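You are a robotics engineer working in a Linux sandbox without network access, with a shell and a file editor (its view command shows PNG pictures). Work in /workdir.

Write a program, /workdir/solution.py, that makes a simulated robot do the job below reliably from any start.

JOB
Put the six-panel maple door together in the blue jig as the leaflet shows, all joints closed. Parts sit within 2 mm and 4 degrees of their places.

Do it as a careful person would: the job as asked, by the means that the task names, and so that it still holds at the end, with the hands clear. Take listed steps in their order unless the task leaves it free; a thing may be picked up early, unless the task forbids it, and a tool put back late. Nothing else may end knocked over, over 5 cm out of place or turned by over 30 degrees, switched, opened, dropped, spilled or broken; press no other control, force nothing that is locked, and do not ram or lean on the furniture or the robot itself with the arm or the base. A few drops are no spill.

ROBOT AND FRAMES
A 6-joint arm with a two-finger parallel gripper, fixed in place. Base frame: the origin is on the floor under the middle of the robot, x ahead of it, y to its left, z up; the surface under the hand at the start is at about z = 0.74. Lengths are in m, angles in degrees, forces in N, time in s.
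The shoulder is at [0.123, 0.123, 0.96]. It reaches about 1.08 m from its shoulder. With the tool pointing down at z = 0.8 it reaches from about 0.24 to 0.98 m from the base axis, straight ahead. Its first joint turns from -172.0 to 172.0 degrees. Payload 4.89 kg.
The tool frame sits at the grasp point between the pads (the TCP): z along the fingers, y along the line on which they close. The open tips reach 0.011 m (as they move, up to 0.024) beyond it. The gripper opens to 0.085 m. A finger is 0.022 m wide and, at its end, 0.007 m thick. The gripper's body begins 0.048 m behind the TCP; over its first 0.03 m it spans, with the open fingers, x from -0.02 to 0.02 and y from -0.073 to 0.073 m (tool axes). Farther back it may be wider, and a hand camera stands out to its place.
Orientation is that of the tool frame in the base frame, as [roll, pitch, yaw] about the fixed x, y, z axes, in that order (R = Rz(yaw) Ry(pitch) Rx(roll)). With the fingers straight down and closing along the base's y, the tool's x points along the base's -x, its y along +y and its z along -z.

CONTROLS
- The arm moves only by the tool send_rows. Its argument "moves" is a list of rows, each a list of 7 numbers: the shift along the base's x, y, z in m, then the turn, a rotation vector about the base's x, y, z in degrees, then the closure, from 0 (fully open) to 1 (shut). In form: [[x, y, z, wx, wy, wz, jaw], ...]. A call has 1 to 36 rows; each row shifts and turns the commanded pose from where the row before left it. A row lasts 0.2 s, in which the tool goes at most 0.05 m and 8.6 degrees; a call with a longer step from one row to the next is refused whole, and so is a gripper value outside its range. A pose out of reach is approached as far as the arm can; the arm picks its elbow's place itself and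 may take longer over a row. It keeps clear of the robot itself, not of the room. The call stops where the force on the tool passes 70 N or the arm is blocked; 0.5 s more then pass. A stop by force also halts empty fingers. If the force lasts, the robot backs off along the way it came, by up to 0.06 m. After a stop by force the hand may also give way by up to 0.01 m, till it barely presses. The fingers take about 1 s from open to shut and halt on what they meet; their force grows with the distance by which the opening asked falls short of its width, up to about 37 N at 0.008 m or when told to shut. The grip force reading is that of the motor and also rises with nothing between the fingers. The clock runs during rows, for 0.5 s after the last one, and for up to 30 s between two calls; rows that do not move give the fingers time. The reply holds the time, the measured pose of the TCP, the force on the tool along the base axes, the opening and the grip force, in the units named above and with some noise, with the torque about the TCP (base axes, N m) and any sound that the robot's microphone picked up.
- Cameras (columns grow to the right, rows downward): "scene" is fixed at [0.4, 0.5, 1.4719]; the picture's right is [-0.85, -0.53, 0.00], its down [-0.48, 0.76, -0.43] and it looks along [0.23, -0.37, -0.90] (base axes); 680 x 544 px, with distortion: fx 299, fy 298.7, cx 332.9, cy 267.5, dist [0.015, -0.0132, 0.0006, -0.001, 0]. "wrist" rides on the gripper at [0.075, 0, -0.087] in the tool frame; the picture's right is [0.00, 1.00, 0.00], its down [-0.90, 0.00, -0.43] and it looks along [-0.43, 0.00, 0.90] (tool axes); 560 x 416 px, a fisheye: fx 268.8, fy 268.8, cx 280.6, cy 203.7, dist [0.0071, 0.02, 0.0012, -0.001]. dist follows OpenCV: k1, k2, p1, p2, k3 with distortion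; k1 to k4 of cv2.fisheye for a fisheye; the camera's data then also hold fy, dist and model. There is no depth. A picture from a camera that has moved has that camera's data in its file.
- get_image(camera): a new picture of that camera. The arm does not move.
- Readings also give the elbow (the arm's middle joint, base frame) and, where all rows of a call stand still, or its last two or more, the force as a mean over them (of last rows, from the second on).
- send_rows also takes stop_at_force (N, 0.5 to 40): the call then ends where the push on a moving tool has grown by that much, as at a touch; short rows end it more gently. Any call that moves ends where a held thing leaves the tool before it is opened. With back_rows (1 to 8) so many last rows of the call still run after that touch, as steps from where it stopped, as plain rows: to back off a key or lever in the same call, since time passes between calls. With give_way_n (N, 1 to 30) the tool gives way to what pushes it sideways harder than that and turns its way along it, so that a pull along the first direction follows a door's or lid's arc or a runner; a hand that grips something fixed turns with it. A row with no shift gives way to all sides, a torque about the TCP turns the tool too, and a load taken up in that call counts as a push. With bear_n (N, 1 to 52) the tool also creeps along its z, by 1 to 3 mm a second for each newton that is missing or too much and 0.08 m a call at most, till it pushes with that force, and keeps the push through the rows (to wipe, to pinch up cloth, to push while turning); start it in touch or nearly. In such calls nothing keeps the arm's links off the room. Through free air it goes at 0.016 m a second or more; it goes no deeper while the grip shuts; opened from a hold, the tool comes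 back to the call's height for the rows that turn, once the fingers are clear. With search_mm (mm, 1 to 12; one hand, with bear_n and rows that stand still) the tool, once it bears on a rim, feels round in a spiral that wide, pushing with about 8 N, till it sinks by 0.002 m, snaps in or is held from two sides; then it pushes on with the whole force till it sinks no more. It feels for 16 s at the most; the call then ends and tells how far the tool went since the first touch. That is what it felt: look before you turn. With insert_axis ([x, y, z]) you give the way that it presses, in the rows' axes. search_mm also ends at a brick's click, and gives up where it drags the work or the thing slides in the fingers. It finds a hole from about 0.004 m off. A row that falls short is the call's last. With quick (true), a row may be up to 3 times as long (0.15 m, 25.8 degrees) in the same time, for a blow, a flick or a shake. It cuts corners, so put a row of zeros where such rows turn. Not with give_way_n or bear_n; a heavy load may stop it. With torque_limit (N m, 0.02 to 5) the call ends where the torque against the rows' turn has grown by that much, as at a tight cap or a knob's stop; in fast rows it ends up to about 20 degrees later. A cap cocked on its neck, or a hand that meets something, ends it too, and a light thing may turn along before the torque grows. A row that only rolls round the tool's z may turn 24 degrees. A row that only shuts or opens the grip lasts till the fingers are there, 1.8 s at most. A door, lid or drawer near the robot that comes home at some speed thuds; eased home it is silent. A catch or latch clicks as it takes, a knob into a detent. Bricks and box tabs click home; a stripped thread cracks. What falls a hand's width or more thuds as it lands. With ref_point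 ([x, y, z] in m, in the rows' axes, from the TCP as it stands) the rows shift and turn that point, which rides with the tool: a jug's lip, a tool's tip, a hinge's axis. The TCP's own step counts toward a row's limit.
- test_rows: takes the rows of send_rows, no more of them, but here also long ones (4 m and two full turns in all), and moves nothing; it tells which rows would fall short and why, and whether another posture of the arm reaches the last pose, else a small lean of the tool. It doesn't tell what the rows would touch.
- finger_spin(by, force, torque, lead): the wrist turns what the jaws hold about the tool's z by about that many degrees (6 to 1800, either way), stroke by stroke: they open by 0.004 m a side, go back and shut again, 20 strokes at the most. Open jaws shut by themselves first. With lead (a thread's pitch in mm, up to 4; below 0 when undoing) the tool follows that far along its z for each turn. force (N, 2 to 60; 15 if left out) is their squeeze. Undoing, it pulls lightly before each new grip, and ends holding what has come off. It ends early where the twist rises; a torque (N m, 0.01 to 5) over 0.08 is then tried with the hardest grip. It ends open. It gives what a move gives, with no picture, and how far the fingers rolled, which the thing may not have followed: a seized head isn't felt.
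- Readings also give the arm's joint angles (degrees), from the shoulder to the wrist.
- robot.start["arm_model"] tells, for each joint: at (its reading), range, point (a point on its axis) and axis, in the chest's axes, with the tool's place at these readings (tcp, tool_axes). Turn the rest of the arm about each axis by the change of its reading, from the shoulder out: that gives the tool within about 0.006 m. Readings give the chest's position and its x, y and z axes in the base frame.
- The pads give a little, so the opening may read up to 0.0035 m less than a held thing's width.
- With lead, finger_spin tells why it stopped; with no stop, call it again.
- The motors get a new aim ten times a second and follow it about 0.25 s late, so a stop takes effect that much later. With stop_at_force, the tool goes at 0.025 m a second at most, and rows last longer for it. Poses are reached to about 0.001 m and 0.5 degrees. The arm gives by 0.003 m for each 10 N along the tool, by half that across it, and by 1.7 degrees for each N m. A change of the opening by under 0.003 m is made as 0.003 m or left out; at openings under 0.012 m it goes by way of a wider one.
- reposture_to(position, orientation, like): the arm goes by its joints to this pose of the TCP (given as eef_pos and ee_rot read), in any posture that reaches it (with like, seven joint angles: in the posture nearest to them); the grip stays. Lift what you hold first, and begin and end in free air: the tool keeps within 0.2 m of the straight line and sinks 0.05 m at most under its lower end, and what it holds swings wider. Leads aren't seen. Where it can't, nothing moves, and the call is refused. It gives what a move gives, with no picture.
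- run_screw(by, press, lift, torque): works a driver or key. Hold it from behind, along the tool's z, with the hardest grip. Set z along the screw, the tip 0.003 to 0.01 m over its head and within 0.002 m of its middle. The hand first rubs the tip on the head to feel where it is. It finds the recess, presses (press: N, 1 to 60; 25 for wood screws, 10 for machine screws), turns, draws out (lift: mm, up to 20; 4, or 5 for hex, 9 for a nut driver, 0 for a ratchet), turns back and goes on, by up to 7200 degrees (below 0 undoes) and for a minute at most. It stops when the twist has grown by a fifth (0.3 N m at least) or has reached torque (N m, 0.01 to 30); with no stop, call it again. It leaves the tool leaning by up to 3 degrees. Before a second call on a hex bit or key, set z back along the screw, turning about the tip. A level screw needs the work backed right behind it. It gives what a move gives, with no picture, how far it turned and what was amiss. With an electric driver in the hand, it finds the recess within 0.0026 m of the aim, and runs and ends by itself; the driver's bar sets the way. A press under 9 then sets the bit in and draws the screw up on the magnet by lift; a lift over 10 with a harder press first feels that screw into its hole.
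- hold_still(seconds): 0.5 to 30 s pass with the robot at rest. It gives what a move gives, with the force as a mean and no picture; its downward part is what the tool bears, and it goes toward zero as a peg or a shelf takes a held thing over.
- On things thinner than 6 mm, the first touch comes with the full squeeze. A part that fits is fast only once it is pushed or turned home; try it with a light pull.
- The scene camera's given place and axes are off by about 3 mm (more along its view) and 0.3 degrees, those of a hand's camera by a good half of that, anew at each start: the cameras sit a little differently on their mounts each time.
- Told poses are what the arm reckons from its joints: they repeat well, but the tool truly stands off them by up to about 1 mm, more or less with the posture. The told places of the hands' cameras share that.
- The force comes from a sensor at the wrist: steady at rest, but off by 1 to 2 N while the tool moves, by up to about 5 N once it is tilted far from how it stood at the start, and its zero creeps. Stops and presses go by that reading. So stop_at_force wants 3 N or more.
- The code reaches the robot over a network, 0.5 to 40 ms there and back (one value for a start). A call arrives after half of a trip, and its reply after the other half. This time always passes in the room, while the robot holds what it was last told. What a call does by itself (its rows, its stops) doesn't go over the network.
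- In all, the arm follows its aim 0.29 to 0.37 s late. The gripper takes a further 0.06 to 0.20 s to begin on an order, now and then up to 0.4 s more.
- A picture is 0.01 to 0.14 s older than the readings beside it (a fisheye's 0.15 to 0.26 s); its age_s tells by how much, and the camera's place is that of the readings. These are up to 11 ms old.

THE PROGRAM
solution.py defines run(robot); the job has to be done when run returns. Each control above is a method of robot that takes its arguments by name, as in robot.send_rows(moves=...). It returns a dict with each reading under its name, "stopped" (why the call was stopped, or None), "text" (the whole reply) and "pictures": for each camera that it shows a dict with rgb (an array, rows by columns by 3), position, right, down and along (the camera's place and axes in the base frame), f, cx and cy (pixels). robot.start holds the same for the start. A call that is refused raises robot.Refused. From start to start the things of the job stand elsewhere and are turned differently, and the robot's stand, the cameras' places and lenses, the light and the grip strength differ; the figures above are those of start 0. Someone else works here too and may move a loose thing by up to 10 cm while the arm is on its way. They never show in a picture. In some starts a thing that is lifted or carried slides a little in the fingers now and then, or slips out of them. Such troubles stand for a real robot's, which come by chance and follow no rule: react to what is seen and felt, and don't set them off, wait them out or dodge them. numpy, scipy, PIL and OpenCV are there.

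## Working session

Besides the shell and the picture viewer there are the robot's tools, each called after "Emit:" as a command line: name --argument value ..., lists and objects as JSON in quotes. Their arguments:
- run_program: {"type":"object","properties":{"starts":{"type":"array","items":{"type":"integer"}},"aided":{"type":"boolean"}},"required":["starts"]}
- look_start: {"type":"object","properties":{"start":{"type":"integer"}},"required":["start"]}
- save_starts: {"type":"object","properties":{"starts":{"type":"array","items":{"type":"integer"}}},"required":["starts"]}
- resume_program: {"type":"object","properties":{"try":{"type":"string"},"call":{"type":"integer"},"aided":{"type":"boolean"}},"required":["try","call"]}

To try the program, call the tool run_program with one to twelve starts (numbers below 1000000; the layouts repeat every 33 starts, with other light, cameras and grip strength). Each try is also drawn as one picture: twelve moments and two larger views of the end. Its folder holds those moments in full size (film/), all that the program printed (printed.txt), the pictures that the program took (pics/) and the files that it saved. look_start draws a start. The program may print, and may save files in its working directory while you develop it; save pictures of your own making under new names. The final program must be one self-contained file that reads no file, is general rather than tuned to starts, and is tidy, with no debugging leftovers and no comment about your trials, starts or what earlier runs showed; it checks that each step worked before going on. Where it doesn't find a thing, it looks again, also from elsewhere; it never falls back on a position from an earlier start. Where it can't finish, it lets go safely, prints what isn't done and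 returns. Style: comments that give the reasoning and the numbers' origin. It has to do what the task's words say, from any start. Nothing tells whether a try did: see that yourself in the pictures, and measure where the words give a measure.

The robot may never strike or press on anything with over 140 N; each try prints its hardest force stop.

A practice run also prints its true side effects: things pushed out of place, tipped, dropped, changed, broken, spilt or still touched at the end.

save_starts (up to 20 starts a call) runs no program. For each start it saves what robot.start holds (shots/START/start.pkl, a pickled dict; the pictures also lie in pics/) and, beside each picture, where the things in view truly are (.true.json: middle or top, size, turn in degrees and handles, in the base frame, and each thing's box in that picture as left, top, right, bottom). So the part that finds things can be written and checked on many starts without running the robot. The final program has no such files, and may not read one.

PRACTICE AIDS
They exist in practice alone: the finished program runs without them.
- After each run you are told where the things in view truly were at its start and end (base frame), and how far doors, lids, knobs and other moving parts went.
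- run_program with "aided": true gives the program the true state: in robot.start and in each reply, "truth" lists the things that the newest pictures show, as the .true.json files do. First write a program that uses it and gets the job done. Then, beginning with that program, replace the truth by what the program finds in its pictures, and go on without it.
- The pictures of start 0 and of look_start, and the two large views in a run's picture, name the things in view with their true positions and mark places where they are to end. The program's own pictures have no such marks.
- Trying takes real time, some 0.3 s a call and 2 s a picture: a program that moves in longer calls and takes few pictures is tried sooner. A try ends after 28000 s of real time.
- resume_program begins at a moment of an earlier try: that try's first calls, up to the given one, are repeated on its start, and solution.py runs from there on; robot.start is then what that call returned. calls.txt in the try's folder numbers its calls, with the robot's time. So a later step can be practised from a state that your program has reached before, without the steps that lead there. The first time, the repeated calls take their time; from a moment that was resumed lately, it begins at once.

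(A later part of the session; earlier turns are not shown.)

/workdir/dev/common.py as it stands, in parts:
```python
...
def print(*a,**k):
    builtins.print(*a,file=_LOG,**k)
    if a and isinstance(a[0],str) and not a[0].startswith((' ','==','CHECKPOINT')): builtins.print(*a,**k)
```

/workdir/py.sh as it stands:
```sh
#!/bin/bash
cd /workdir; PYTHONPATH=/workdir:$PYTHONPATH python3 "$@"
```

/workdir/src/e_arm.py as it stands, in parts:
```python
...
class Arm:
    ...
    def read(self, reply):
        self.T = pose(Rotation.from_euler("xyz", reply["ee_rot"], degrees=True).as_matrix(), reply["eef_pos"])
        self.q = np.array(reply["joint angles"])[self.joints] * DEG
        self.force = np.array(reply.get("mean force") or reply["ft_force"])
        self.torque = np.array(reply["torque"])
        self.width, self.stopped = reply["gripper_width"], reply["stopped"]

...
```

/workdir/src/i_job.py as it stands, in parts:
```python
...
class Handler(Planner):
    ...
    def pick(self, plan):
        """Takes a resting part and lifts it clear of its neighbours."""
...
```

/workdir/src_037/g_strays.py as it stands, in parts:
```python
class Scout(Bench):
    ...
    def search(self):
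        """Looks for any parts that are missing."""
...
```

Emit:
run_program --starts '[20,21,22,23,24,25,26,27,28,29,30,31]'

```text
start 20: the program ran to its end; ended at 985 s after 568 calls; force stops 0; side effects: none; picture: runs/038_start20/film.png
truly, at the start (base frame, m): maple stile middle [0.555, 0.237, 0.762], turned -87.0 degrees; maple stile middle [0.495, 0.208, 0.762], turned -89.0 degrees; end rail middle [0.477, 0.608, 0.749], turned -8.0 degrees; middle rail middle [0.563, 0.629, 0.749], turned 2.0 degrees; middle rail middle [0.651, 0.651, 0.749], turned 7.0 degrees; end rail middle [0.743, 0.616, 0.749], turned -2.0 degrees; door panel middle [0.452, -0.208, 0.79], turned -92.0 degrees; door panel middle [0.492, -0.21, 0.79], turned -92.0 degrees; door panel middle [0.532, -0.211, 0.79], turned -92.0 degrees; door panel middle [0.572, -0.213, 0.79], turned -92.0 degrees; door panel middle [0.612, -0.215, 0.79], turned -92.0 degrees; door panel middle [0.651, -0.216, 0.79], turned -92.0 degrees; maple muntin middle [0.951, -0.059, 0.755], turned -156.0 degrees; maple muntin middle [0.446, -0.008, 0.755], turned 90.0 degrees; maple muntin middle [0.889, -0.268, 0.755], turned 140.0 degrees
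truly, at the end (base frame, m): maple stile middle [0.69, 0.2, 0.774], turned -90.0 degrees; maple stile middle [0.69, 0.2, 0.979], turned -90.0 degrees; end rail middle [0.69, 0.418, 0.877], turned -90.0 degrees; middle rail middle [0.69, 0.273, 0.877], turned 90.0 degrees; middle rail middle [0.69, 0.127, 0.877], turned 90.0 degrees; end rail middle [0.69, -0.018, 0.877], turned 90.0 degrees; door panel middle [0.69, 0.346, 0.924], turned -90.0 degrees; door panel middle [0.69, 0.2, 0.924], turned -90.0 degrees; door panel middle [0.69, 0.055, 0.924], turned -90.0 degrees; door panel middle [0.69, 0.345, 0.829], turned -90.0 degrees; door panel middle [0.69, 0.199, 0.829], turned -90.0 degrees; door panel middle [0.69, 0.055, 0.829], turned -90.0 degrees; maple muntin middle [0.69, 0.055, 0.876], turned -90.0 degrees; maple muntin middle [0.69, 0.346, 0.876], turned 90.0 degrees; maple muntin middle [0.69, 0.201, 0.876], turned 90.0 degrees
The door is together, and each part was seen to be home.

start 21: the program ran to its end; ended at 3257 s after 1250 calls; force stops 0; side effects: none; picture: runs/038_start21/film.png
truly, at the start (base frame, m): maple stile middle [0.583, 0.105, 0.762], turned -88.0 degrees; maple stile middle [0.693, 0.106, 0.762], turned -93.0 degrees; end rail middle [0.619, 0.555, 0.749], turned -10.0 degrees; middle rail middle [0.723, 0.492, 0.749], turned -6.0 degrees; middle rail middle [0.836, 0.547, 0.749], turned -2.0 degrees; end rail middle [0.911, 0.519, 0.749], turned 3.0 degrees; door panel middle [0.678, -0.332, 0.79], turned -67.0 degrees; door panel middle [0.715, -0.316, 0.79], turned -67.0 degrees; door panel middle [0.752, -0.3, 0.79], turned -67.0 degrees; door panel middle [0.788, -0.284, 0.79], turned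 -67.0 degrees; door panel middle [0.825, -0.268, 0.79], turned -67.0 degrees; door panel middle [0.862, -0.252, 0.79], turned -67.0 degrees; maple muntin middle [0.643, -0.492, 0.755], turned -145.0 degrees; maple muntin middle [0.917, -0.475, 0.755], turned -124.0 degrees; maple muntin middle [0.996, -0.3, 0.755], turned 67.0 degrees
truly, at the end (base frame, m): maple stile middle [0.84, 0.1, 0.774], turned -90.0 degrees; maple stile middle [0.84, 0.101, 0.979], turned -90.0 degrees; end rail middle [0.84, -0.117, 0.877], turned 90.0 degrees; middle rail middle [0.84, 0.173, 0.877], turned 90.0 degrees; middle rail middle [0.84, 0.028, 0.877], turned 90.0 degrees; end rail middle [0.84, 0.318, 0.877], turned -90.0 degrees; door panel middle [0.84, 0.1, 0.924], turned -90.0 degrees; door panel middle [0.84, 0.245, 0.924], turned 90.0 degrees; door panel middle [0.84, -0.045, 0.924], turned -90.0 degrees; door panel middle [0.84, 0.245, 0.829], turned -90.0 degrees; door panel middle [0.84, 0.101, 0.829], turned -90.0 degrees; door panel middle [0.84, -0.045, 0.829], turned -90.0 degrees; maple muntin middle [0.84, 0.245, 0.876], turned -90.0 degrees; maple muntin middle [0.84, 0.101, 0.876], turned -90.0 degrees; maple muntin middle [0.84, -0.045, 0.876], turned 90.0 degrees
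a rail is not where it was; trying again
the part has slipped out of the fingers; trying again
no panel can be taken; trying again
no panel can be taken; trying again
no panel can be taken; trying again
The door is together, and each part was seen to be home.

start 22: the program ran to its end; ended at 154 s after 80 calls; force stops 0; side effects: none; picture: runs/038_start22/film.png
truly, at the start (base frame, m): maple stile middle [0.394, 0.451, 0.762], turned -47.0 degrees; maple stile middle [0.35, 0.298, 0.762], turned -46.0 degrees; end rail middle [0.091, 0.597, 0.749], turned 52.0 degrees; middle rail middle [0.114, 0.688, 0.749], turned 50.0 degrees; middle rail middle [0.167, 0.774, 0.749], turned 44.0 degrees; end rail middle [0.234, 0.798, 0.749], turned 44.0 degrees; door panel middle [0.621, 0.109, 0.79], turned -43.0 degrees; door panel middle [0.648, 0.138, 0.79], turned -43.0 degrees; door panel middle [0.676, 0.168, 0.79], turned -43.0 degrees; door panel middle [0.703, 0.197, 0.79], turned -43.0 degrees; door panel middle [0.73, 0.226, 0.79], turned -43.0 degrees; door panel middle [0.757, 0.256, 0.79], turned -43.0 degrees; maple muntin middle [0.737, 0.54, 0.755], turned -109.0 degrees; maple muntin middle [0.729, -0.039, 0.755], turned -26.0 degrees; maple muntin middle [0.859, 0.065, 0.755], turned -94.0 degrees
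truly, at the end (base frame, m): maple stile middle [0.394, 0.451, 0.762], turned -47.0 degrees; maple stile middle [0.35, 0.298, 0.762], turned -46.0 degrees; end rail middle [0.091, 0.597, 0.749], turned 52.0 degrees; middle rail middle [0.114, 0.688, 0.749], turned 50.0 degrees; middle rail middle [0.167, 0.774, 0.749], turned 44.0 degrees; end rail middle [0.234, 0.798, 0.749], turned 44.0 degrees; door panel middle [0.621, 0.109, 0.79], turned -43.0 degrees; door panel middle [0.648, 0.138, 0.79], turned -43.0 degrees; door panel middle [0.676, 0.168, 0.79], turned -43.0 degrees; door panel middle [0.703, 0.197, 0.79], turned -43.0 degrees; door panel middle [0.73, 0.226, 0.79], turned -43.0 degrees; door panel middle [0.757, 0.256, 0.79], turned -43.0 degrees; maple muntin middle [0.737, 0.54, 0.755], turned -109.0 degrees; maple muntin middle [0.729, -0.039, 0.755], turned -26.0 degrees; maple muntin middle [0.859, 0.065, 0.755], turned -94.0 degrees
the jig is not to be seen; trying again
the jig is not to be seen; trying again
the jig is not to be seen; trying again
the jig is not to be seen; trying again
the jig is not to be seen; trying again
Given up: the jig is not to be seen. Not done: lower stile, right end rail, middle rail, middle rail, left end rail, lower panel, lower panel, lower panel, muntin, muntin, muntin, upper panel, upper panel, upper panel, top stile.

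start 23: the program ran to its end; ended at 1027 s after 583 calls; force stops 0; side effects: none; picture: runs/038_start23/film.png
truly, at the start (base frame, m): 
truly, at the end (base frame, m): maple stile middle [0.79, 0.1, 0.774], turned -90.0 degrees; maple stile middle [0.79, 0.1, 0.979], turned -90.0 degrees; end rail middle [0.79, 0.318, 0.877], turned -90.0 degrees; middle rail middle [0.79, 0.173, 0.877], turned 90.0 degrees; middle rail middle [0.79, 0.028, 0.877], turned 90.0 degrees; end rail middle [0.79, -0.118, 0.877], turned 90.0 degrees; door panel middle [0.791, 0.245, 0.924], turned -90.0 degrees; door panel middle [0.79, 0.1, 0.924], turned -90.0 degrees; door panel middle [0.79, -0.045, 0.924], turned -90.0 degrees; door panel middle [0.79, 0.244, 0.829], turned -90.0 degrees; door panel middle [0.79, 0.1, 0.829], turned -90.0 degrees; door panel middle [0.79, -0.045, 0.829], turned -90.0 degrees; maple muntin middle [0.79, -0.045, 0.876], turned -90.0 degrees; maple muntin middle [0.79, 0.245, 0.876], turned 90.0 degrees; maple muntin middle [0.79, 0.1, 0.876], turned -90.0 degrees
a rail is not where it was; trying again
The door is together, and each part was seen to be home.

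start 24: the program ran to its end; ended at 1119 s after 614 calls; force stops 0; side effects: none; picture: runs/038_start24/film.png
truly, at the start (base frame, m): 
truly, at the end (base frame, m): maple stile middle [0.74, 0.15, 0.774], turned -90.0 degrees; maple stile middle [0.74, 0.149, 0.979], turned -90.0 degrees; end rail middle [0.74, 0.367, 0.877], turned -90.0 degrees; middle rail middle [0.74, 0.222, 0.877], turned 90.0 degrees; middle rail middle [0.74, 0.077, 0.877], turned 90.0 degrees; end rail middle [0.74, -0.068, 0.877], turned 90.0 degrees; door panel middle [0.74, 0.295, 0.924], turned -90.0 degrees; door panel middle [0.74, 0.149, 0.924], turned -90.0 degrees; door panel middle [0.74, 0.004, 0.924], turned -90.0 degrees; door panel middle [0.74, 0.294, 0.829], turned -90.0 degrees; door panel middle [0.74, 0.15, 0.829], turned -90.0 degrees; door panel middle [0.74, 0.004, 0.829], turned -90.0 degrees; maple muntin middle [0.74, 0.149, 0.876], turned -90.0 degrees; maple muntin middle [0.74, 0.294, 0.876], turned 90.0 degrees; maple muntin middle [0.74, 0.004, 0.876], turned 90.0 degrees
The door is together, and each part was seen to be home.

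start 25: the program ran to its end; ended at 1148 s after 582 calls; force stops 0; side effects: none; picture: runs/038_start25/film.png
truly, at the start (base frame, m): maple stile middle [0.697, 0.171, 0.762], turned -88.0 degrees; maple stile middle [0.618, 0.199, 0.762], turned -96.0 degrees; end rail middle [0.625, 0.564, 0.749], turned -4.0 degrees; middle rail middle [0.716, 0.611, 0.749], turned -11.0 degrees; middle rail middle [0.815, 0.572, 0.749], turned 0.0 degrees; end rail middle [0.902, 0.612, 0.749], turned 10.0 degrees; door panel middle [0.611, -0.177, 0.79], turned -99.0 degrees; door panel middle [0.651, -0.183, 0.79], turned -99.0 degrees; door panel middle [0.69, -0.189, 0.79], turned -99.0 degrees; door panel middle [0.73, -0.195, 0.79], turned -99.0 degrees; door panel middle [0.769, -0.201, 0.79], turned -99.0 degrees; door panel middle [0.809, -0.207, 0.79], turned -99.0 degrees; maple muntin middle [0.898, -0.358, 0.755], turned 104.0 degrees; maple muntin middle [0.642, -0.4, 0.755], turned -45.0 degrees; maple muntin middle [0.921, -0.165, 0.755], turned 169.0 degrees; panel holder middle [0.71, -0.192, 0.752], turned -99.0 degrees
truly, at the end (base frame, m): maple stile middle [0.84, 0.15, 0.774], turned -90.0 degrees; maple stile middle [0.84, 0.149, 0.979], turned -90.0 degrees; end rail middle [0.84, -0.068, 0.877], turned 89.0 degrees; middle rail middle [0.84, 0.222, 0.877], turned 90.0 degrees; middle rail middle [0.84, 0.077, 0.877], turned 90.0 degrees; end rail middle [0.84, 0.367, 0.877], turned -90.0 degrees; door panel middle [0.841, 0.294, 0.924], turned -90.0 degrees; door panel middle [0.84, 0.15, 0.924], turned -90.0 degrees; door panel middle [0.84, 0.004, 0.924], turned -90.0 degrees; door panel middle [0.84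, 0.295, 0.829], turned -90.0 degrees; door panel middle [0.84, 0.149, 0.829], turned -90.0 degrees; door panel middle [0.84, 0.005, 0.829], turned -90.0 degrees; maple muntin middle [0.84, 0.005, 0.876], turned 90.0 degrees; maple muntin middle [0.84, 0.294, 0.876], turned -90.0 degrees; maple muntin middle [0.84, 0.15, 0.876], turned 90.0 degrees
The door is together, and each part was seen to be home.

start 26: the program ran to its end; ended at 1125 s after 630 calls; force stops 0; side effects: none; picture: runs/038_start26/film.png
truly, at the start (base frame, m): maple stile middle [0.602, 0.231, 0.762], turned -91.0 degrees; maple stile middle [0.509, 0.277, 0.762], turned -85.0 degrees; end rail middle [0.547, 0.704, 0.749], turned 0.0 degrees; middle rail middle [0.615, 0.652, 0.749], turned 2.0 degrees; middle rail middle [0.728, 0.685, 0.749], turned 12.0 degrees; end rail middle [0.828, 0.698, 0.749], turned -6.0 degrees; door panel middle [0.578, -0.122, 0.79], turned -101.0 degrees; door panel middle [0.617, -0.13, 0.79], turned -101.0 degrees; door panel middle [0.656, -0.137, 0.79], turned -101.0 degrees; door panel middle [0.695, -0.145, 0.79], turned -101.0 degrees; door panel middle [0.735, -0.153, 0.79], turned -101.0 degrees; door panel middle [0.774, -0.16, 0.79], turned -101.0 degrees; maple muntin middle [0.868, -0.131, 0.755], turned -130.0 degrees; maple muntin middle [0.552, -0.308, 0.755], turned 82.0 degrees; maple muntin middle [0.829, -0.279, 0.755], turned -2.0 degrees; panel holder middle [0.676, -0.141, 0.752], turned -101.0 degrees
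truly, at the end (base frame, m): maple stile middle [0.74, 0.251, 0.774], turned -90.0 degrees; maple stile middle [0.74, 0.251, 0.979], turned -90.0 degrees; end rail middle [0.74, 0.468, 0.877], turned -90.0 degrees; middle rail middle [0.74, 0.323, 0.877], turned 90.0 degrees; middle rail middle [0.74, 0.178, 0.877], turned 90.0 degrees; end rail middle [0.739, 0.033, 0.877], turned 90.0 degrees; door panel middle [0.74, 0.395, 0.924], turned -90.0 degrees; door panel middle [0.74, 0.251, 0.924], turned -90.0 degrees; door panel middle [0.739, 0.106, 0.924], turned -90.0 degrees; door panel middle [0.74, 0.396, 0.829], turned -90.0 degrees; door panel middle [0.74, 0.251, 0.829], turned -90.0 degrees; door panel middle [0.74, 0.106, 0.829], turned -90.0 degrees; maple muntin middle [0.74, 0.106, 0.876], turned -90.0 degrees; maple muntin middle [0.74, 0.396, 0.876], turned 90.0 degrees; maple muntin middle [0.74, 0.251, 0.876], turned 90.0 degrees
The door is together, and each part was seen to be home.

start 27: the program ran to its end; ended at 1010 s after 559 calls; force stops 0; side effects: none; picture: runs/038_start27/film.png
truly, at the start (base frame, m): maple stile middle [0.617, 0.141, 0.762], turned -90.0 degrees; maple stile middle [0.556, 0.2, 0.762], turned -93.0 degrees; end rail middle [0.476, 0.599, 0.749], turned 12.0 degrees; middle rail middle [0.563, 0.581, 0.749], turned 3.0 degrees; middle rail middle [0.647, 0.546, 0.749], turned 0.0 degrees; end rail middle [0.73, 0.555, 0.749], turned -9.0 degrees; door panel middle [0.496, -0.201, 0.79], turned -108.0 degrees; door panel middle [0.534, -0.213, 0.79], turned -108.0 degrees; door panel middle [0.572, -0.226, 0.79], turned -108.0 degrees; door panel middle [0.61, -0.238, 0.79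], turned -108.0 degrees; door panel middle [0.648, -0.251, 0.79], turned -108.0 degrees; door panel middle [0.686, -0.263, 0.79], turned -108.0 degrees; maple muntin middle [0.836, 0.037, 0.755], turned 9.0 degrees; maple muntin middle [0.676, -0.426, 0.755], turned 14.0 degrees; maple muntin middle [0.775, -0.162, 0.755], turned 102.0 degrees
truly, at the end (base frame, m): maple stile middle [0.69, 0.15, 0.774], turned -90.0 degrees; maple stile middle [0.691, 0.15, 0.979], turned -90.0 degrees; end rail middle [0.691, 0.367, 0.877], turned -90.0 degrees; middle rail middle [0.691, 0.222, 0.877], turned 90.0 degrees; middle rail middle [0.691, 0.077, 0.877], turned 90.0 degrees; end rail middle [0.69, -0.068, 0.877], turned 90.0 degrees; door panel middle [0.691, 0.295, 0.924], turned -90.0 degrees; door panel middle [0.691, 0.15, 0.924], turned -90.0 degrees; door panel middle [0.691, 0.005, 0.924], turned -90.0 degrees; door panel middle [0.69, 0.294, 0.829], turned -90.0 degrees; door panel middle [0.691, 0.15, 0.829], turned -90.0 degrees; door panel middle [0.69, 0.005, 0.829], turned -90.0 degrees; maple muntin middle [0.691, 0.005, 0.876], turned 90.0 degrees; maple muntin middle [0.691, 0.15, 0.876], turned 90.0 degrees; maple muntin middle [0.691, 0.295, 0.876], turned -90.0 degrees
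The door is together, and each part was seen to be home.

start 28: the program ran to its end; ended at 1047 s after 577 calls; force stops 0; side effects: none; picture: runs/038_start28/film.png
truly, at the start (base frame, m): maple stile middle [0.62, 0.235, 0.762], turned -96.0 degrees; maple stile middle [0.535, 0.241, 0.762], turned -93.0 degrees; end rail middle [0.505, 0.64, 0.749], turned 2.0 degrees; middle rail middle [0.611, 0.661, 0.749], turned 13.0 degrees; middle rail middle [0.729, 0.633, 0.749], turned 2.0 degrees; end rail middle [0.825, 0.544, 0.749], turned 0.0 degrees; door panel middle [0.58, -0.187, 0.79], turned -95.0 degrees; door panel middle [0.62, -0.191, 0.79], turned -95.0 degrees; door panel middle [0.66, -0.194, 0.79], turned -95.0 degrees; door panel middle [0.7, -0.197, 0.79], turned -95.0 degrees; door panel middle [0.74, -0.2, 0.79], turned -95.0 degrees; door panel middle [0.78, -0.203, 0.79], turned -95.0 degrees; maple muntin middle [0.843, -0.009, 0.755], turned 122.0 degrees; maple muntin middle [0.633, -0.36, 0.755], turned 35.0 degrees; maple muntin middle [0.543, -0.049, 0.755], turned -20.0 degrees; panel holder middle [0.68, -0.195, 0.752], turned -95.0 degrees
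truly, at the end (base frame, m): maple stile middle [0.74, 0.199, 0.774], turned -90.0 degrees; maple stile middle [0.74, 0.199, 0.979], turned -90.0 degrees; end rail middle [0.74, 0.417, 0.877], turned -90.0 degrees; middle rail middle [0.74, 0.272, 0.877], turned 90.0 degrees; middle rail middle [0.74, 0.127, 0.877], turned 90.0 degrees; end rail middle [0.74, -0.018, 0.877], turned 90.0 degrees; door panel middle [0.74, 0.344, 0.924], turned -90.0 degrees; door panel middle [0.74, 0.199, 0.924], turned -90.0 degrees; door panel middle [0.74, 0.055, 0.924], turned -90.0 degrees; door panel middle [0.74, 0.344, 0.829], turned -90.0 degrees; door panel middle [0.74, 0.199, 0.829], turned -90.0 degrees; door panel middle [0.74, 0.054, 0.829], turned -90.0 degrees; maple muntin middle [0.74, 0.054, 0.876], turned 90.0 degrees; maple muntin middle [0.74, 0.199, 0.876], turned 90.0 degrees; maple muntin middle [0.74, 0.344, 0.876], turned -90.0 degrees
the part has slipped out of the fingers; trying again
The door is together, and each part was seen to be home.

start 29: the program ran to its end; ended at 1140 s after 587 calls; force stops 0; side effects: none; picture: runs/038_start29/film.png
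truly, at the start (base frame, m): 
truly, at the end (base frame, m): maple stile middle [0.74, 0.1, 0.774], turned -90.0 degrees; maple stile middle [0.74, 0.1, 0.979], turned -90.0 degrees; end rail middle [0.74, 0.317, 0.877], turned -90.0 degrees; middle rail middle [0.74, 0.172, 0.877], turned -90.0 degrees; middle rail middle [0.74, 0.027, 0.877], turned 90.0 degrees; end rail middle [0.74, -0.118, 0.877], turned 90.0 degrees; door panel middle [0.74, 0.245, 0.924], turned -90.0 degrees; door panel middle [0.74, 0.1, 0.924], turned -90.0 degrees; door panel middle [0.74, -0.046, 0.924], turned -90.0 degrees; door panel middle [0.74, 0.245, 0.829], turned -90.0 degrees; door panel middle [0.74, 0.099, 0.829], turned -90.0 degrees; door panel middle [0.74, -0.045, 0.829], turned -90.0 degrees; maple muntin middle [0.74, -0.045, 0.876], turned 90.0 degrees; maple muntin middle [0.74, 0.099, 0.876], turned 90.0 degrees; maple muntin middle [0.74, 0.245, 0.876], turned -90.0 degrees
a panel is not where it was; trying again
The door is together, and each part was seen to be home.

start 30: the program ran to its end; ended at 2333 s after 934 calls; force stops 0; side effects: frame stile on the floor; picture: runs/038_start30/film.png
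truly, at the start (base frame, m): maple stile middle [0.732, 0.099, 0.762], turned -103.0 degrees; maple stile middle [0.605, 0.181, 0.762], turned -90.0 degrees; end rail middle [0.653, 0.586, 0.749], turned -1.0 degrees; middle rail middle [0.73, 0.572, 0.749], turned -1.0 degrees; middle rail middle [0.795, 0.565, 0.749], turned 0.0 degrees; end rail middle [0.885, 0.561, 0.749], turned -15.0 degrees; door panel middle [0.662, -0.217, 0.79], turned -104.0 degrees; door panel middle [0.701, -0.226, 0.79], turned -104.0 degrees; door panel middle [0.74, -0.236, 0.79], turned -104.0 degrees; door panel middle [0.779, -0.245, 0.79], turned -104.0 degrees; door panel middle [0.818, -0.255, 0.79], turned -104.0 degrees; door panel middle [0.857, -0.264, 0.79], turned -104.0 degrees; maple muntin middle [0.957, -0.015, 0.755], turned 42.0 degrees; maple muntin middle [0.683, -0.381, 0.755], turned -174.0 degrees; maple muntin middle [0.589, -0.292, 0.755], turned -91.0 degrees
truly, at the end (base frame, m): maple stile middle [0.84, 0.15, 0.774], turned -90.0 degrees; maple stile middle [0.354, 0.167, 0.009], turned -86.0 degrees; end rail middle [0.841, 0.368, 0.877], turned -90.0 degrees; middle rail middle [0.841, 0.223, 0.877], turned 90.0 degrees; middle rail middle [0.841, 0.078, 0.877], turned 90.0 degrees; end rail middle [0.84, -0.067, 0.877], turned 90.0 degrees; door panel middle [0.841, 0.295, 0.924], turned 90.0 degrees; door panel middle [0.841, 0.15, 0.924], turned -90.0 degrees; door panel middle [0.84, 0.006, 0.924], turned -90.0 degrees; door panel middle [0.84, 0.296, 0.829], turned -90.0 degrees; door panel middle [0.84, 0.151, 0.829], turned -90.0 degrees; door panel middle [0.84, 0.005, 0.829], turned -90.0 degrees; maple muntin middle [0.84, 0.005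, 0.876], turned -90.0 degrees; maple muntin middle [0.841, 0.15, 0.876], turned -90.0 degrees; maple muntin middle [0.841, 0.295, 0.876], turned -90.0 degrees
the part has slipped out of the fingers; trying again
the part has slipped out of the fingers; trying again
no stile is to be seen; trying again
no stile is to be seen; trying again
no stile is to be seen; trying again
no stile is to be seen; trying again
no stile is to be seen; trying again
Given up: no stile is to be seen. Not done: top stile.

start 31: the program ran to its end; ended at 1069 s after 581 calls; force stops 0; side effects: none; picture: runs/038_start31/film.png
truly, at the start (base frame, m): 
truly, at the end (base frame, m): maple stile middle [0.84, 0.15, 0.774], turned 90.0 degrees; maple stile middle [0.839, 0.15, 0.979], turned -90.0 degrees; end rail middle [0.839, 0.368, 0.877], turned -90.0 degrees; middle rail middle [0.84, 0.223, 0.877], turned 90.0 degrees; middle rail middle [0.84, 0.078, 0.877], turned 90.0 degrees; end rail middle [0.84, -0.067, 0.877], turned 90.0 degrees; door panel middle [0.839, 0.295, 0.924], turned -90.0 degrees; door panel middle [0.84, 0.15, 0.924], turned -90.0 degrees; door panel middle [0.84, 0.005, 0.924], turned -90.0 degrees; door panel middle [0.84, 0.296, 0.829], turned -90.0 degrees; door panel middle [0.84, 0.151, 0.829], turned -90.0 degrees; door panel middle [0.84, 0.005, 0.829], turned -90.0 degrees; maple muntin middle [0.84, 0.005, 0.876], turned -90.0 degrees; maple muntin middle [0.84, 0.15, 0.876], turned -90.0 degrees; maple muntin middle [0.839, 0.295, 0.876], turned 90.0 degrees
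The door is together, and each part was seen to be home.
```

View /workdir/runs/038_start22/film.png

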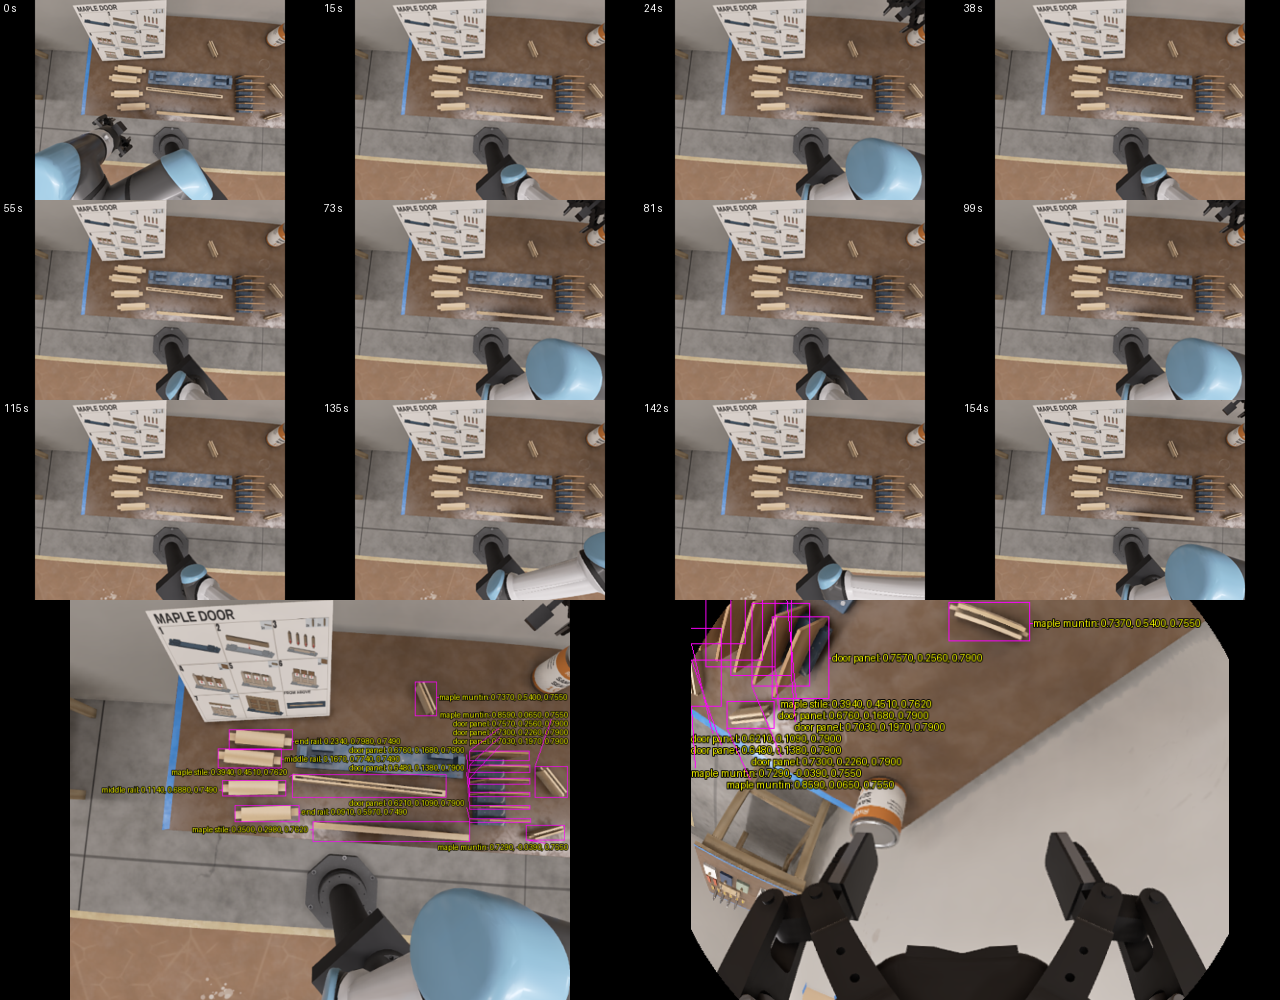

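View /workdir/runs/038_start30/film.png

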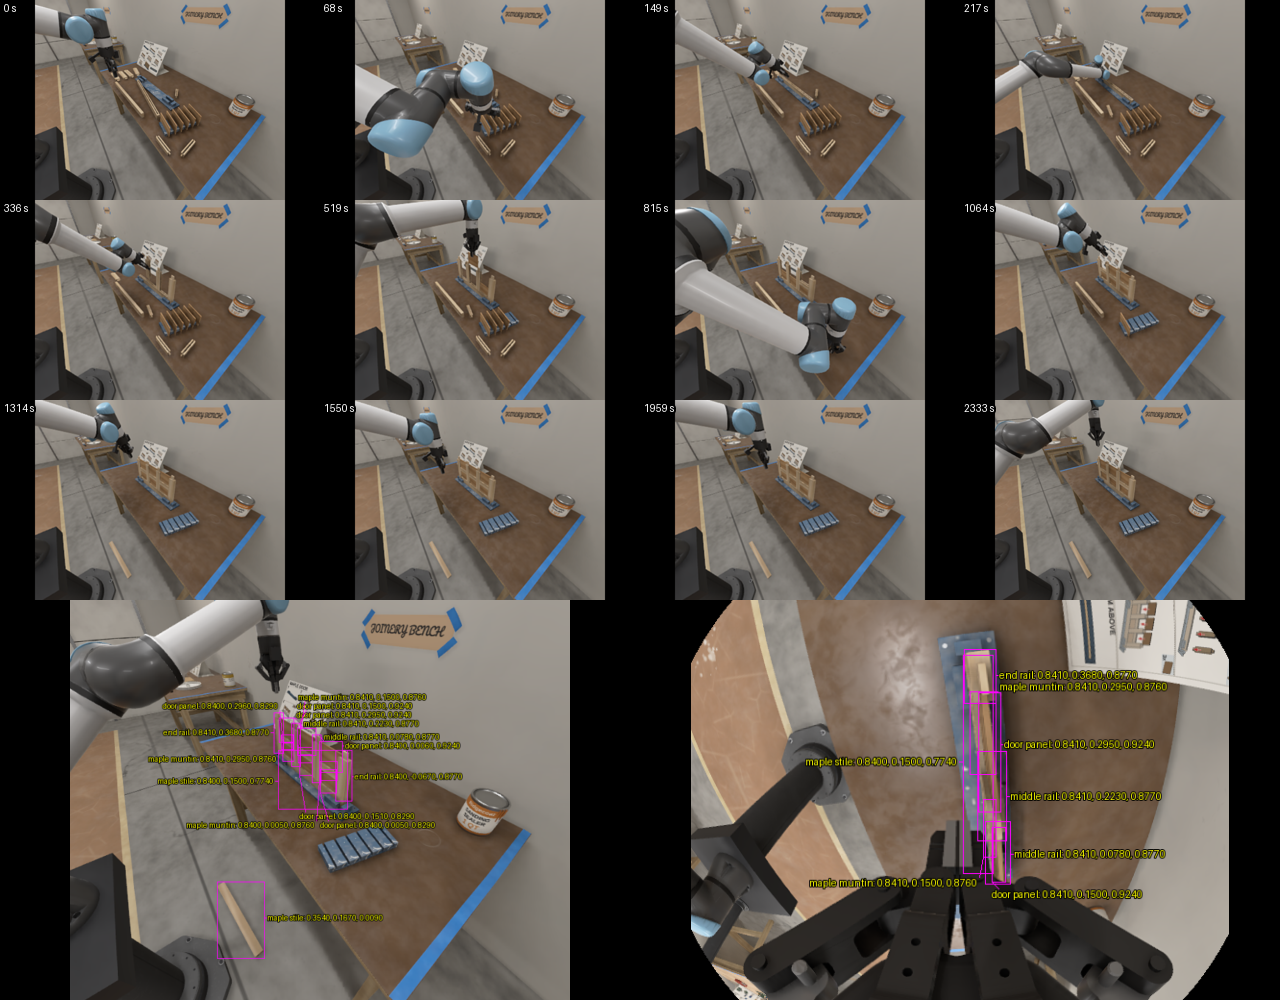

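```bash
cd /workdir; ls runs/038_start22 runs/038_start22/pics | head -30; head -c 1500 runs/038_start22/calls.txt; ls shots
```

```text
runs/038_start22:
calls.txt
film
film.png
pics
printed.txt
solution.py

runs/038_start22/pics:
000_scene.json
000_scene.png
000_wrist.json
000_wrist.png
003_wrist.json
003_wrist.png
005_wrist.json
005_wrist.png
008_wrist.json
008_wrist.png
010_wrist.json
010_wrist.png
013_wrist.json
013_wrist.png
015_wrist.json
015_wrist.png
018_wrist.json
018_wrist.png
020_wrist.json
020_wrist.png
024_wrist.json
1 7.3 s send_rows
2 7.3 s get_image
3 10.6 s send_rows
4 10.6 s get_image
5 14.7 s send_rows
6 14.7 s get_image
7 17.9 s send_rows
8 17.9 s get_image
9 24.0 s send_rows
10 24.0 s get_image
11 26.4 s send_rows
12 26.4 s get_image
13 30.5 s send_rows
14 30.5 s get_image
15 33.8 s send_rows
16 33.8 s get_image
17 38.0 s send_rows
18 39.2 s send_rows
19 39.2 s get_image
20 42.4 s send_rows
21 42.4 s get_image
22 48.7 s send_rows
23 48.7 s get_image
24 50.9 s send_rows
25 50.9 s get_image
26 55.0 s send_rows
27 55.0 s get_image
28 58.1 s send_rows
29 59.4 s send_rows
30 59.4 s get_image
31 63.6 s send_rows
32 63.6 s get_image
33 66.8 s send_rows
34 66.8 s get_image
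35 73.0 s send_rows
36 73.0 s get_image
37 75.3 s send_rows
38 76.6 s send_rows
39 76.6 s get_image
40 80.7 s send_rows
41 82.0 s send_rows
42 82.0 s get_image
43 85.2 s send_rows
44 85.2 s get_image
45 89.5 s send_rows
46 89.5 s get_image
47 92.6 s send_rows
48 92.6 s get_image
49 98.8 s send_rows
50 98.8 s get_image
51 101.3 s send_rows
52 102.6 s send_rows
53 102.6 s get_image
54 106.7 s send_rows
55 106.7 s get_image
56 109.9 s send_rows
57 111.2 s send_rows
58 111.2 s get_image
59 115.5 s send_rows
60 115.5 s get_image
61 118.8 s send_rows
62 118.8 s get_image
63 125.0 s send_rows
64 125.0 s get_image
65 127.5 s send_rows
66 127.5 s get_image
67 131.5 s send_rows
68 131.6 s get_image
69 134.9 s send_rows
70 134.9 s get_image
71 139.2 s send_rows
72 139.2 s get_image
73 142.4 s send_rows
74 142.4 s get_image
75 148.0
1
10
11
12
13
14
15
16
17
18
19
2
3
4
5
6
7
8
9
```

```bash
cd /workdir && awk '$2>1130 && $2<1330' runs/038_start30/calls.txt | tr '\n' ';'; echo; ls runs/038_start30/pics | grep png | awk -F_ '$1>600 && $1<700' | tr '\n' ' '; cat runs/038_start30/printed.txt; cat mont.py; cat tools.py | head -30
```

```text
579 1131.3 s send_rows;580 1132.5 s send_rows;581 1133.8 s send_rows;582 1135.1 s send_rows;583 1136.7 s send_rows;584 1137.9 s send_rows;585 1139.8 s send_rows;586 1145.1 s send_rows;587 1145.1 s get_image;588 1147.9 s send_rows;589 1147.9 s get_image;590 1149.2 s send_rows;591 1153.9 s send_rows;592 1153.9 s get_image;593 1155.2 s send_rows;594 1155.2 s get_image;595 1157.7 s send_rows;596 1159.0 s send_rows;597 1161.1 s send_rows;598 1162.0 s send_rows;599 1163.8 s send_rows;600 1168.5 s send_rows;601 1168.6 s get_image;602 1173.9 s send_rows;603 1173.9 s get_image;604 1176.5 s send_rows;605 1176.5 s get_image;606 1180.2 s send_rows;607 1180.2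 s get_image;608 1183.4 s send_rows;609 1183.4 s get_image;610 1187.9 s send_rows;611 1187.9 s get_image;612 1190.1 s send_rows;613 1191.4 s send_rows;614 1191.4 s get_image;615 1196.9 s send_rows;616 1196.9 s get_image;617 1200.7 s send_rows;618 1200.7 s get_image;619 1204.5 s send_rows;620 1205.7 s send_rows;621 1205.7 s get_image;622 1213.7 s send_rows;623 1215.0 s send_rows;624 1215.0 s get_image;625 1222.8 s send_rows;626 1224.1 s send_rows;627 1224.1 s get_image;628 1234.2 s send_rows;629 1235.5 s send_rows;630 1235.5 s get_image;631 1239.2 s send_rows;632 1239.2 s get_image;633 1245.5 s send_rows;634 1245.5 s get_image;635 1249.2 s send_rows;636 1250.5 s send_rows;637 1250.5 s get_image;638 1274.3 s send_rows;639 1274.3 s get_image;640 1278.0 s send_rows;641 1278.0 s get_image;642 1281.8 s send_rows;643 1283.0 s send_rows;644 1283.0 s get_image;645 1291.0 s send_rows;646 1292.2 s send_rows;647 1292.2 s get_image;648 1314.3 s send_rows;649 1314.3 s get_image;650 1318.1 s send_rows;651 1318.1 s get_image;652 1324.4 s send_rows;653 1325.7 s send_rows;654 1325.7 s get_image;655 1329.4 s send_rows;656 1329.4 s get_image;
639_wrist.png 641_wrist.png 644_wrist.png 646_wrist.png 653_wrist.png 655_wrist.png 657_wrist.png 660_wrist.png 662_wrist.png 664_wrist.png 667_wrist.png 669_wrist.png 671_wrist.png 674_wrist.png 677_wrist.png 680_wrist.png 683_wrist.png 685_wrist.png 688_wrist.png 691_wrist.png 693_wrist.png 695_wrist.png 698_wrist.png the part has slipped out of the fingers; trying again
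the part has slipped out of the fingers; trying again
no stile is to be seen; trying again
no stile is to be seen; trying again
no stile is to be seen; trying again
no stile is to be seen; trying again
no stile is to be seen; trying again
Given up: no stile is to be seen. Not done: top stile.
import sys,cv2,numpy as np
def mont(files,cols,out,scale=1.0,label=True):
    ims=[cv2.imread(f) for f in files]
    h=max(i.shape[0] for i in ims);w=max(i.shape[1] for i in ims)
    rows=(len(ims)+cols-1)//cols
    M=np.zeros((rows*h,cols*w,3),np.uint8)
    for k,i in enumerate(ims):
        if label: cv2.putText(i,files[k][-40:],(5,15),0,0.5,(0,255,255),1)
        M[(k//cols)*h:(k//cols)*h+i.shape[0],(k%cols)*w:(k%cols)*w+i.shape[1]]=i
    if scale!=1: M=cv2.resize(M,None,fx=scale,fy=scale,interpolation=cv2.INTER_CUBIC if scale>1 else cv2.INTER_AREA)
    cv2.imwrite(out,M)
if __name__=='__main__':
    mont(sys.argv[4:],int(sys.argv[2]),sys.argv[1],float(sys.argv[3]))
import json,cv2,numpy as np
def load(f):
    d=json.load(open(f[:-4]+'.json')); d['rgb']=cv2.imread(f)[:,:,::-1].copy(); return d
def proj(d,P):
    R=np.stack([d['right'],d['down'],d['along']],1); u,_,v=np.linalg.svd(R); R=u@v
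    c=(np.asarray(P)-d['position'])@R
    if d['model']=='fisheye':
        r=np.hypot(c[...,0],c[...,1]); t=np.arctan2(r,c[...,2]); k=d['dist']
        td=t*(1+k[0]*t**2+k[1]*t**4+k[2]*t**6+k[3]*t**8); s=td/np.maximum(r,1e-9)
        return np.stack([d['cx']+d['f']*s*c[...,0],d['cy']+d['fy']*s*c[...,1]],-1)
    x,y=c[...,0]/c[...,2],c[...,1]/c[...,2]; r2=x*x+y*y;k=d['dist']; q=1+k[0]*r2+k[1]*r2**2+k[4]*r2**3
    return np.stack([d['cx']+d['f']*(x*q+2*k[2]*x*y+k[3]*(r2+2*x*x)),d['cy']+d['fy']*(y*q+k[2]*(r2+2*y*y)+2*k[3]*x*y)],-1)
def ortho(d,c,yaw,L,W,res=0.0001,grid=0.01):
    a=np.radians(yaw); e1=np.array([np.cos(a),np.sin(a),0]); e2=np.array([np.sin(a),-np.cos(a),0])
    u=np.arange(-L/2,L/2,res); v=np.arange(-W/2,W/2,res)
    P=np.array(c)+u[None,:,None]*e1+v[:,None,None]*e2
    m=proj(d,P).astype(np.float32)
    im=cv2.remap(d['rgb'],m[...,0],m[...,1],cv2.INTER_CUBIC)[:,:,::-1].copy()
    if grid:
        for g in np.arange(-np.floor(L/2/grid),L/2/grid):
            x=int(round((g*grid+L/2)/res)); cv2.line(im,(x,0),(x,12),(0,255,0),1); cv2.putText(im,'%d'%round(g*grid*1000),(x+2,22),0,0.4,(0,255,0))
        for g in np.arange(-np.floor(W/2/grid),W/2/grid):
            y=int(round((g*grid+W/2)/res)); cv2.line(im,(0,y),(12,y),(0,255,0),1); cv2.putText(im,'%d'%round(g*grid*1000),(14,y+4),0,0.4,(0,255,0))
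    return im
```

Emit:
save_starts --starts '[20,21,22,23,24,25,26,27,28,29,30,31,55,88,121]'

```text
shots/20: start.pkl, pics/000_scene.true.json, pics/000_wrist.true.json
shots/21: start.pkl, pics/000_scene.true.json, pics/000_wrist.true.json
shots/22: start.pkl, pics/000_scene.true.json, pics/000_wrist.true.json
shots/23: start.pkl, 
shots/24: start.pkl, 
shots/25: start.pkl, pics/000_scene.true.json, pics/000_wrist.true.json
shots/26: start.pkl, pics/000_scene.true.json, pics/000_wrist.true.json
shots/27: start.pkl, pics/000_scene.true.json, pics/000_wrist.true.json
shots/28: start.pkl, pics/000_scene.true.json, pics/000_wrist.true.json
shots/29: start.pkl, 
shots/30: start.pkl, pics/000_scene.true.json, pics/000_wrist.true.json
shots/31: start.pkl, 
shots/55: start.pkl, pics/000_scene.true.json, pics/000_wrist.true.json
shots/88: start.pkl, pics/000_scene.true.json, pics/000_wrist.true.json
shots/121: start.pkl, pics/000_scene.true.json, pics/000_wrist.true.json
```

```bash
cd /workdir && cat > t_slips.py <<'EOF'
import re,glob,numpy as np
rows=[]
for f in sorted(glob.glob('runs/0[23]*/trace.txt')):
    L=open(f).read().split('\n'); pick=None
    for i,l in enumerate(L):
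        m=re.search(r'>pick (.*?) \[\s*([-\d. ]+)\]',l)
        if m: pick=(m[1].split()[-1],np.array(m[2].split(),float))
        if 'has slipped' in l and pick and not any('DROP' in x for x in L[max(0,i-6):i]):
            fo=next((re.search(r'>forget .*? \[\s*([-\d. ]+)\]',x) for x in L[i:i+6] if '>forget' in x),None)
            lo=next((re.search(r'-> \w+ \[\s*([-\d. ]+)\]',x) for x in L[i:i+400] if 'LOCATE' in x and '-> None' not in x),None)
            if fo: rows.append((f[5:17],pick[0],pick[1],np.array(fo[1].split(),float),lo and np.array(lo[1].split(),float)))
np.set_printoptions(precision=0,suppress=True)
for k in ('stile','rail','muntin','panel'):
    for r in rows:
        if r[1]==k: print(r[0],k,'from',r[2],'moved',r[3]-r[2],'fell by',None if r[4] is None else (r[4]-r[3]))
EOF
./py.sh t_slips.py | sed 's/\. */ /g'
```

```text
025_start66/ stile from [ 44 221 22 ] moved [ -34 -173 261 ] fell by None
028_start109 stile from [-37 187 22 ] moved [ 0 0 60 ] fell by [ -4 -36 -73 ]
028_start109 stile from [-41 151 9 ] moved [179 103 219 ] fell by [  73 -90 -219 ]
033_start138 stile from [ -1 -88 9 ] moved [ 1 88 98 ] fell by [ -1 -96 -98 ]
033_start139 stile from [-19 252 22 ] moved [ 2 0 61 ] fell by [  0 0 -61 ]
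034_start170 stile from [ 27 135 22 ] moved [ -27 -135 97 ] fell by [   2 81 -110 ]
034_start172 stile from [-15 143 23 ] moved [ 0 0 59 ] fell by [  0 0 -59 ]
034_start181 stile from [  4 122 23 ] moved [ 1 -2 60 ] fell by [  0 0 -60 ]
035_start210 stile from [ -1 121 22 ] moved [-1 -2 60 ] fell by [  1 -1 -60 ]
036_start238 stile from [-15 142 22 ] moved [  15 -142 102 ] fell by [-82 40 -90 ]
037_start274 stile from [-23 94 22 ] moved [ 0 0 61 ] fell by [  0 0 -61 ]
025_start66/ rail from [410 233 9 ] moved [-35 -41 98 ] fell by [ 22 26 -98 ]
025_start67/ rail from [444 205 9 ] moved [-153 -139 173 ] fell by [  21 -19 -173 ]
025_start67/ rail from [312 47 9 ] moved [ 1 1 60 ] fell by [  3 3 -60 ]
025_start72/ rail from [413 215 9 ] moved [-1 1 61 ] fell by [  1 -8 -61 ]
025_start78/ rail from [330 196 10 ] moved [ -75 -130 170 ] fell by [  33 -1 -165 ]
033_start132 rail from [411 -35 10 ] moved [-59 4 79 ] fell by [ 44 -13 -79 ]
033_start132 rail from [410 232 10 ] moved [-1 0 59 ] fell by [  1 1 -59 ]
033_start144 rail from [438 -75 10 ] moved [ 0 0 59 ] fell by [  0 -7 -59 ]
033_start144 rail from [414 126 10 ] moved [ 0 0 56 ] fell by [  0 0 -56 ]
033_start146 rail from [459 -68 10 ] moved [-156 15 97 ] fell by [ 76 -28 -97 ]
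035_start210 rail from [401 32 9 ] moved [-42 -3 74 ] fell by [ 29 -3 -74 ]
035_start212 rail from [351 119 10 ] moved [-103 -44 120 ] fell by [  35 -8 -122 ]
036_start232 rail from [445 205 9 ] moved [-1 0 60 ] fell by [  2 1 -60 ]
036_start234 rail from [415 119 9 ] moved [-38 -14 78 ] fell by [ 25 8 -78 ]
036_start238 rail from [403 125 9 ] moved [ 0 -1 61 ] fell by [  2 5 -61 ]
036_start242 rail from [412 116 9 ] moved [ 0 -2 60 ] fell by [  0 -5 -60 ]
037_start266 rail from [436 -57 9 ] moved [-92 8 84 ] fell by [ 53 -18 -84 ]
037_start266 rail from [401 144 9 ] moved [-90 -40 106 ] fell by [  25 4 -106 ]
037_start274 rail from [379 215 9 ] moved [-26 -32 85 ] fell by [ 25 20 -85 ]
025_start70/ muntin from [-302 -182 15 ] moved [-1 0 60 ] fell by [-10 -13 -65 ]
025_start70/ muntin from [-583 -30 15 ] moved [553 158 314 ] fell by [ -15 -2 -314 ]
025_start72/ muntin from [-165 164 10 ] moved [-1 1 59 ] fell by [ -8 1 -59 ]
025_start72/ muntin from [-532 -104 15 ] moved [532 136 266 ] fell by [   1 -5 -255 ]
028_start100 muntin from [-150 125 15 ] moved [  1 -28 152 ] fell by [ -21 0 -157 ]
028_start113 muntin from [-587 63 15 ] moved [ 0 0 60 ] fell by [  6 -1 -60 ]
033_start132 muntin from [-506 -21 15 ] moved [ 91 10 245 ] fell by [ -54 -6 -245 ]
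033_start134 muntin from [-621 172 16 ] moved [ 622 -141 266 ] fell by [   6 1 -256 ]
033_start136 muntin from [-303 -181 15 ] moved [ 44 59 181 ] fell by [ -30 -42 -181 ]
033_start138 muntin from [-328 -234 15 ] moved [129 187 274 ] fell by [  -2 -20 -281 ]
033_start138 muntin from [-195 -200 15 ] moved [141 96 185 ] fell by [ -57 -34 -185 ]
033_start138 muntin from [-110 -137 15 ] moved [ -1 -1 161 ] fell by [   0 -1 -161 ]
033_start139 muntin from [-298 -197 15 ] moved [298 228 266 ] fell by [   1 -9 -255 ]
033_start146 muntin from [ -48 -111 15 ] moved [ 0 -1 60 ] fell by [ -2 -4 -60 ]
034_start170 muntin from [-540 -39 15 ] moved [ 0 0 60 ] fell by [  8 -2 -60 ]
034_start170 muntin from [-532 -41 15 ] moved [529 85 276 ] fell by [ -22 45 -276 ]
034_start181 muntin from [-200 125 15 ] moved [ 1 0 60 ] fell by [ -4 6 -60 ]
034_start181 muntin from [-571 106 16 ] moved [682 7 310 ] fell by [  -5 8 -311 ]
035_start210 muntin from [-504 -48 15 ] moved [  7 2 162 ] fell by [  18 47 -167 ]
036_start238 muntin from [-298 -197 15 ] moved [152 115 217 ] fell by [ -45 -31 -217 ]
037_start266 muntin from [-200 125 15 ] moved [ 41 5 313 ] fell by [  -5 26 -318 ]
037_start275 muntin from [-352 -147 15 ] moved [ 78 39 166 ] fell by [ -51 -5 -171 ]
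037_start278 muntin from [ -48 -111 15 ] moved [ 0 0 60 ] fell by [ -2 -5 -60 ]
037_start278 muntin from [-250 125 15 ] moved [ 1 0 60 ] fell by [  8 -14 -60 ]
025_start66/ panel from [-366 87 50 ] moved [ 1 0 59 ] fell by [  0 0 -60 ]
025_start72/ panel from [-310 174 49 ] moved [ 452 -148 308 ] fell by [  -7 41 -346 ]
028_start111 panel from [-351 -76 3 ] moved [307 110 347 ] fell by [  24 87 -347 ]
028_start111 panel from [-364 74 49 ] moved [ 0 0 60 ] fell by [  0 -1 -60 ]
033_start133 panel from [-388 18 50 ] moved [-1 0 60 ] fell by [  0 1 -60 ]
033_start133 panel from [-365 135 50 ] moved [-1 2 60 ] fell by [ -1 -2 -60 ]
033_start133 panel from [-350 215 50 ] moved [ 302 -115 210 ] fell by [-138 37 -218 ]
033_start139 panel from [-413 -8 50 ] moved [ 0 -1 60 ] fell by [  1 0 -60 ]
033_start143 panel from [-37 118 3 ] moved [308 112 262 ] fell by None
033_start144 panel from [-323 229 50 ] moved [ 452 -198 301 ] fell by [-238 103 -348 ]
034_start170 panel from [-351 67 50 ] moved [-2 -2 59 ] fell by [  1 1 -59 ]
034_start170 panel from [-362 226 50 ] moved [-1 -1 60 ] fell by [  6 0 -60 ]
034_start172 panel from [-415 111 50 ] moved [415 -85 307 ] fell by [ -26 -9 -305 ]
035_start198 panel from [-366 7 50 ] moved [-1 0 60 ] fell by [  3 0 -60 ]
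035_start198 panel from [-364 7 50 ] moved [ 0 0 59 ] fell by [  0 0 -59 ]
035_start198 panel from [48 31 53 ] moved [-1 29 51 ] fell by [  41 63 -101 ]
035_start198 panel from [-365 207 50 ] moved [ 294 -146 259 ] fell by [-130 14 -300 ]
035_start210 panel from [-352 113 50 ] moved [450 -79 283 ] fell by [-265 51 -325 ]
035_start210 panel from [ 49 122 3 ] moved [ 14 0 177 ] fell by [ -41 -47 -170 ]
036_start233 panel from [22 24 53 ] moved [-24 101 54 ] fell by [  12 -13 -104 ]
036_start233 panel from [-389 67 49 ] moved [332 -34 316 ] fell by [ -74 55 -342 ]
036_start235 panel from [232 105 3 ] moved [-132 41 155 ] fell by [  54 4 -132 ]
036_start235 panel from [-362 160 49 ] moved [ 297 -110 264 ] fell by [-102 12 -291 ]
036_start236 panel from [-352 65 50 ] moved [ 0 1 60 ] fell by [ 54 -68 -76 ]
036_start236 panel from [-342 -41 15 ] moved [ 7 2 77 ] fell by [ 11 -5 -77 ]
036_start241 panel from [-406 37 50 ] moved [-1 -1 60 ] fell by [  0 -1 -60 ]
037_start267 panel from [-374 -11 50 ] moved [ 0 0 59 ] fell by [  1 -1 -59 ]
037_start274 panel from [-402 156 50 ] moved [ 0 0 61 ] fell by [  2 0 -61 ]
037_start274 panel from [-400 196 50 ] moved [ 529 -165 299 ] fell by [ 189 7 -300 ]
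037_start274 panel from [318 38 49 ] moved [-29 12 173 ] fell by [ -66 45 -219 ]
037_start274 panel from [295 112 3 ] moved [-91 71 199 ] fell by None
037_start278 panel from [-383 171 50 ] moved [ 0 0 60 ] fell by [  0 -1 -60 ]
```

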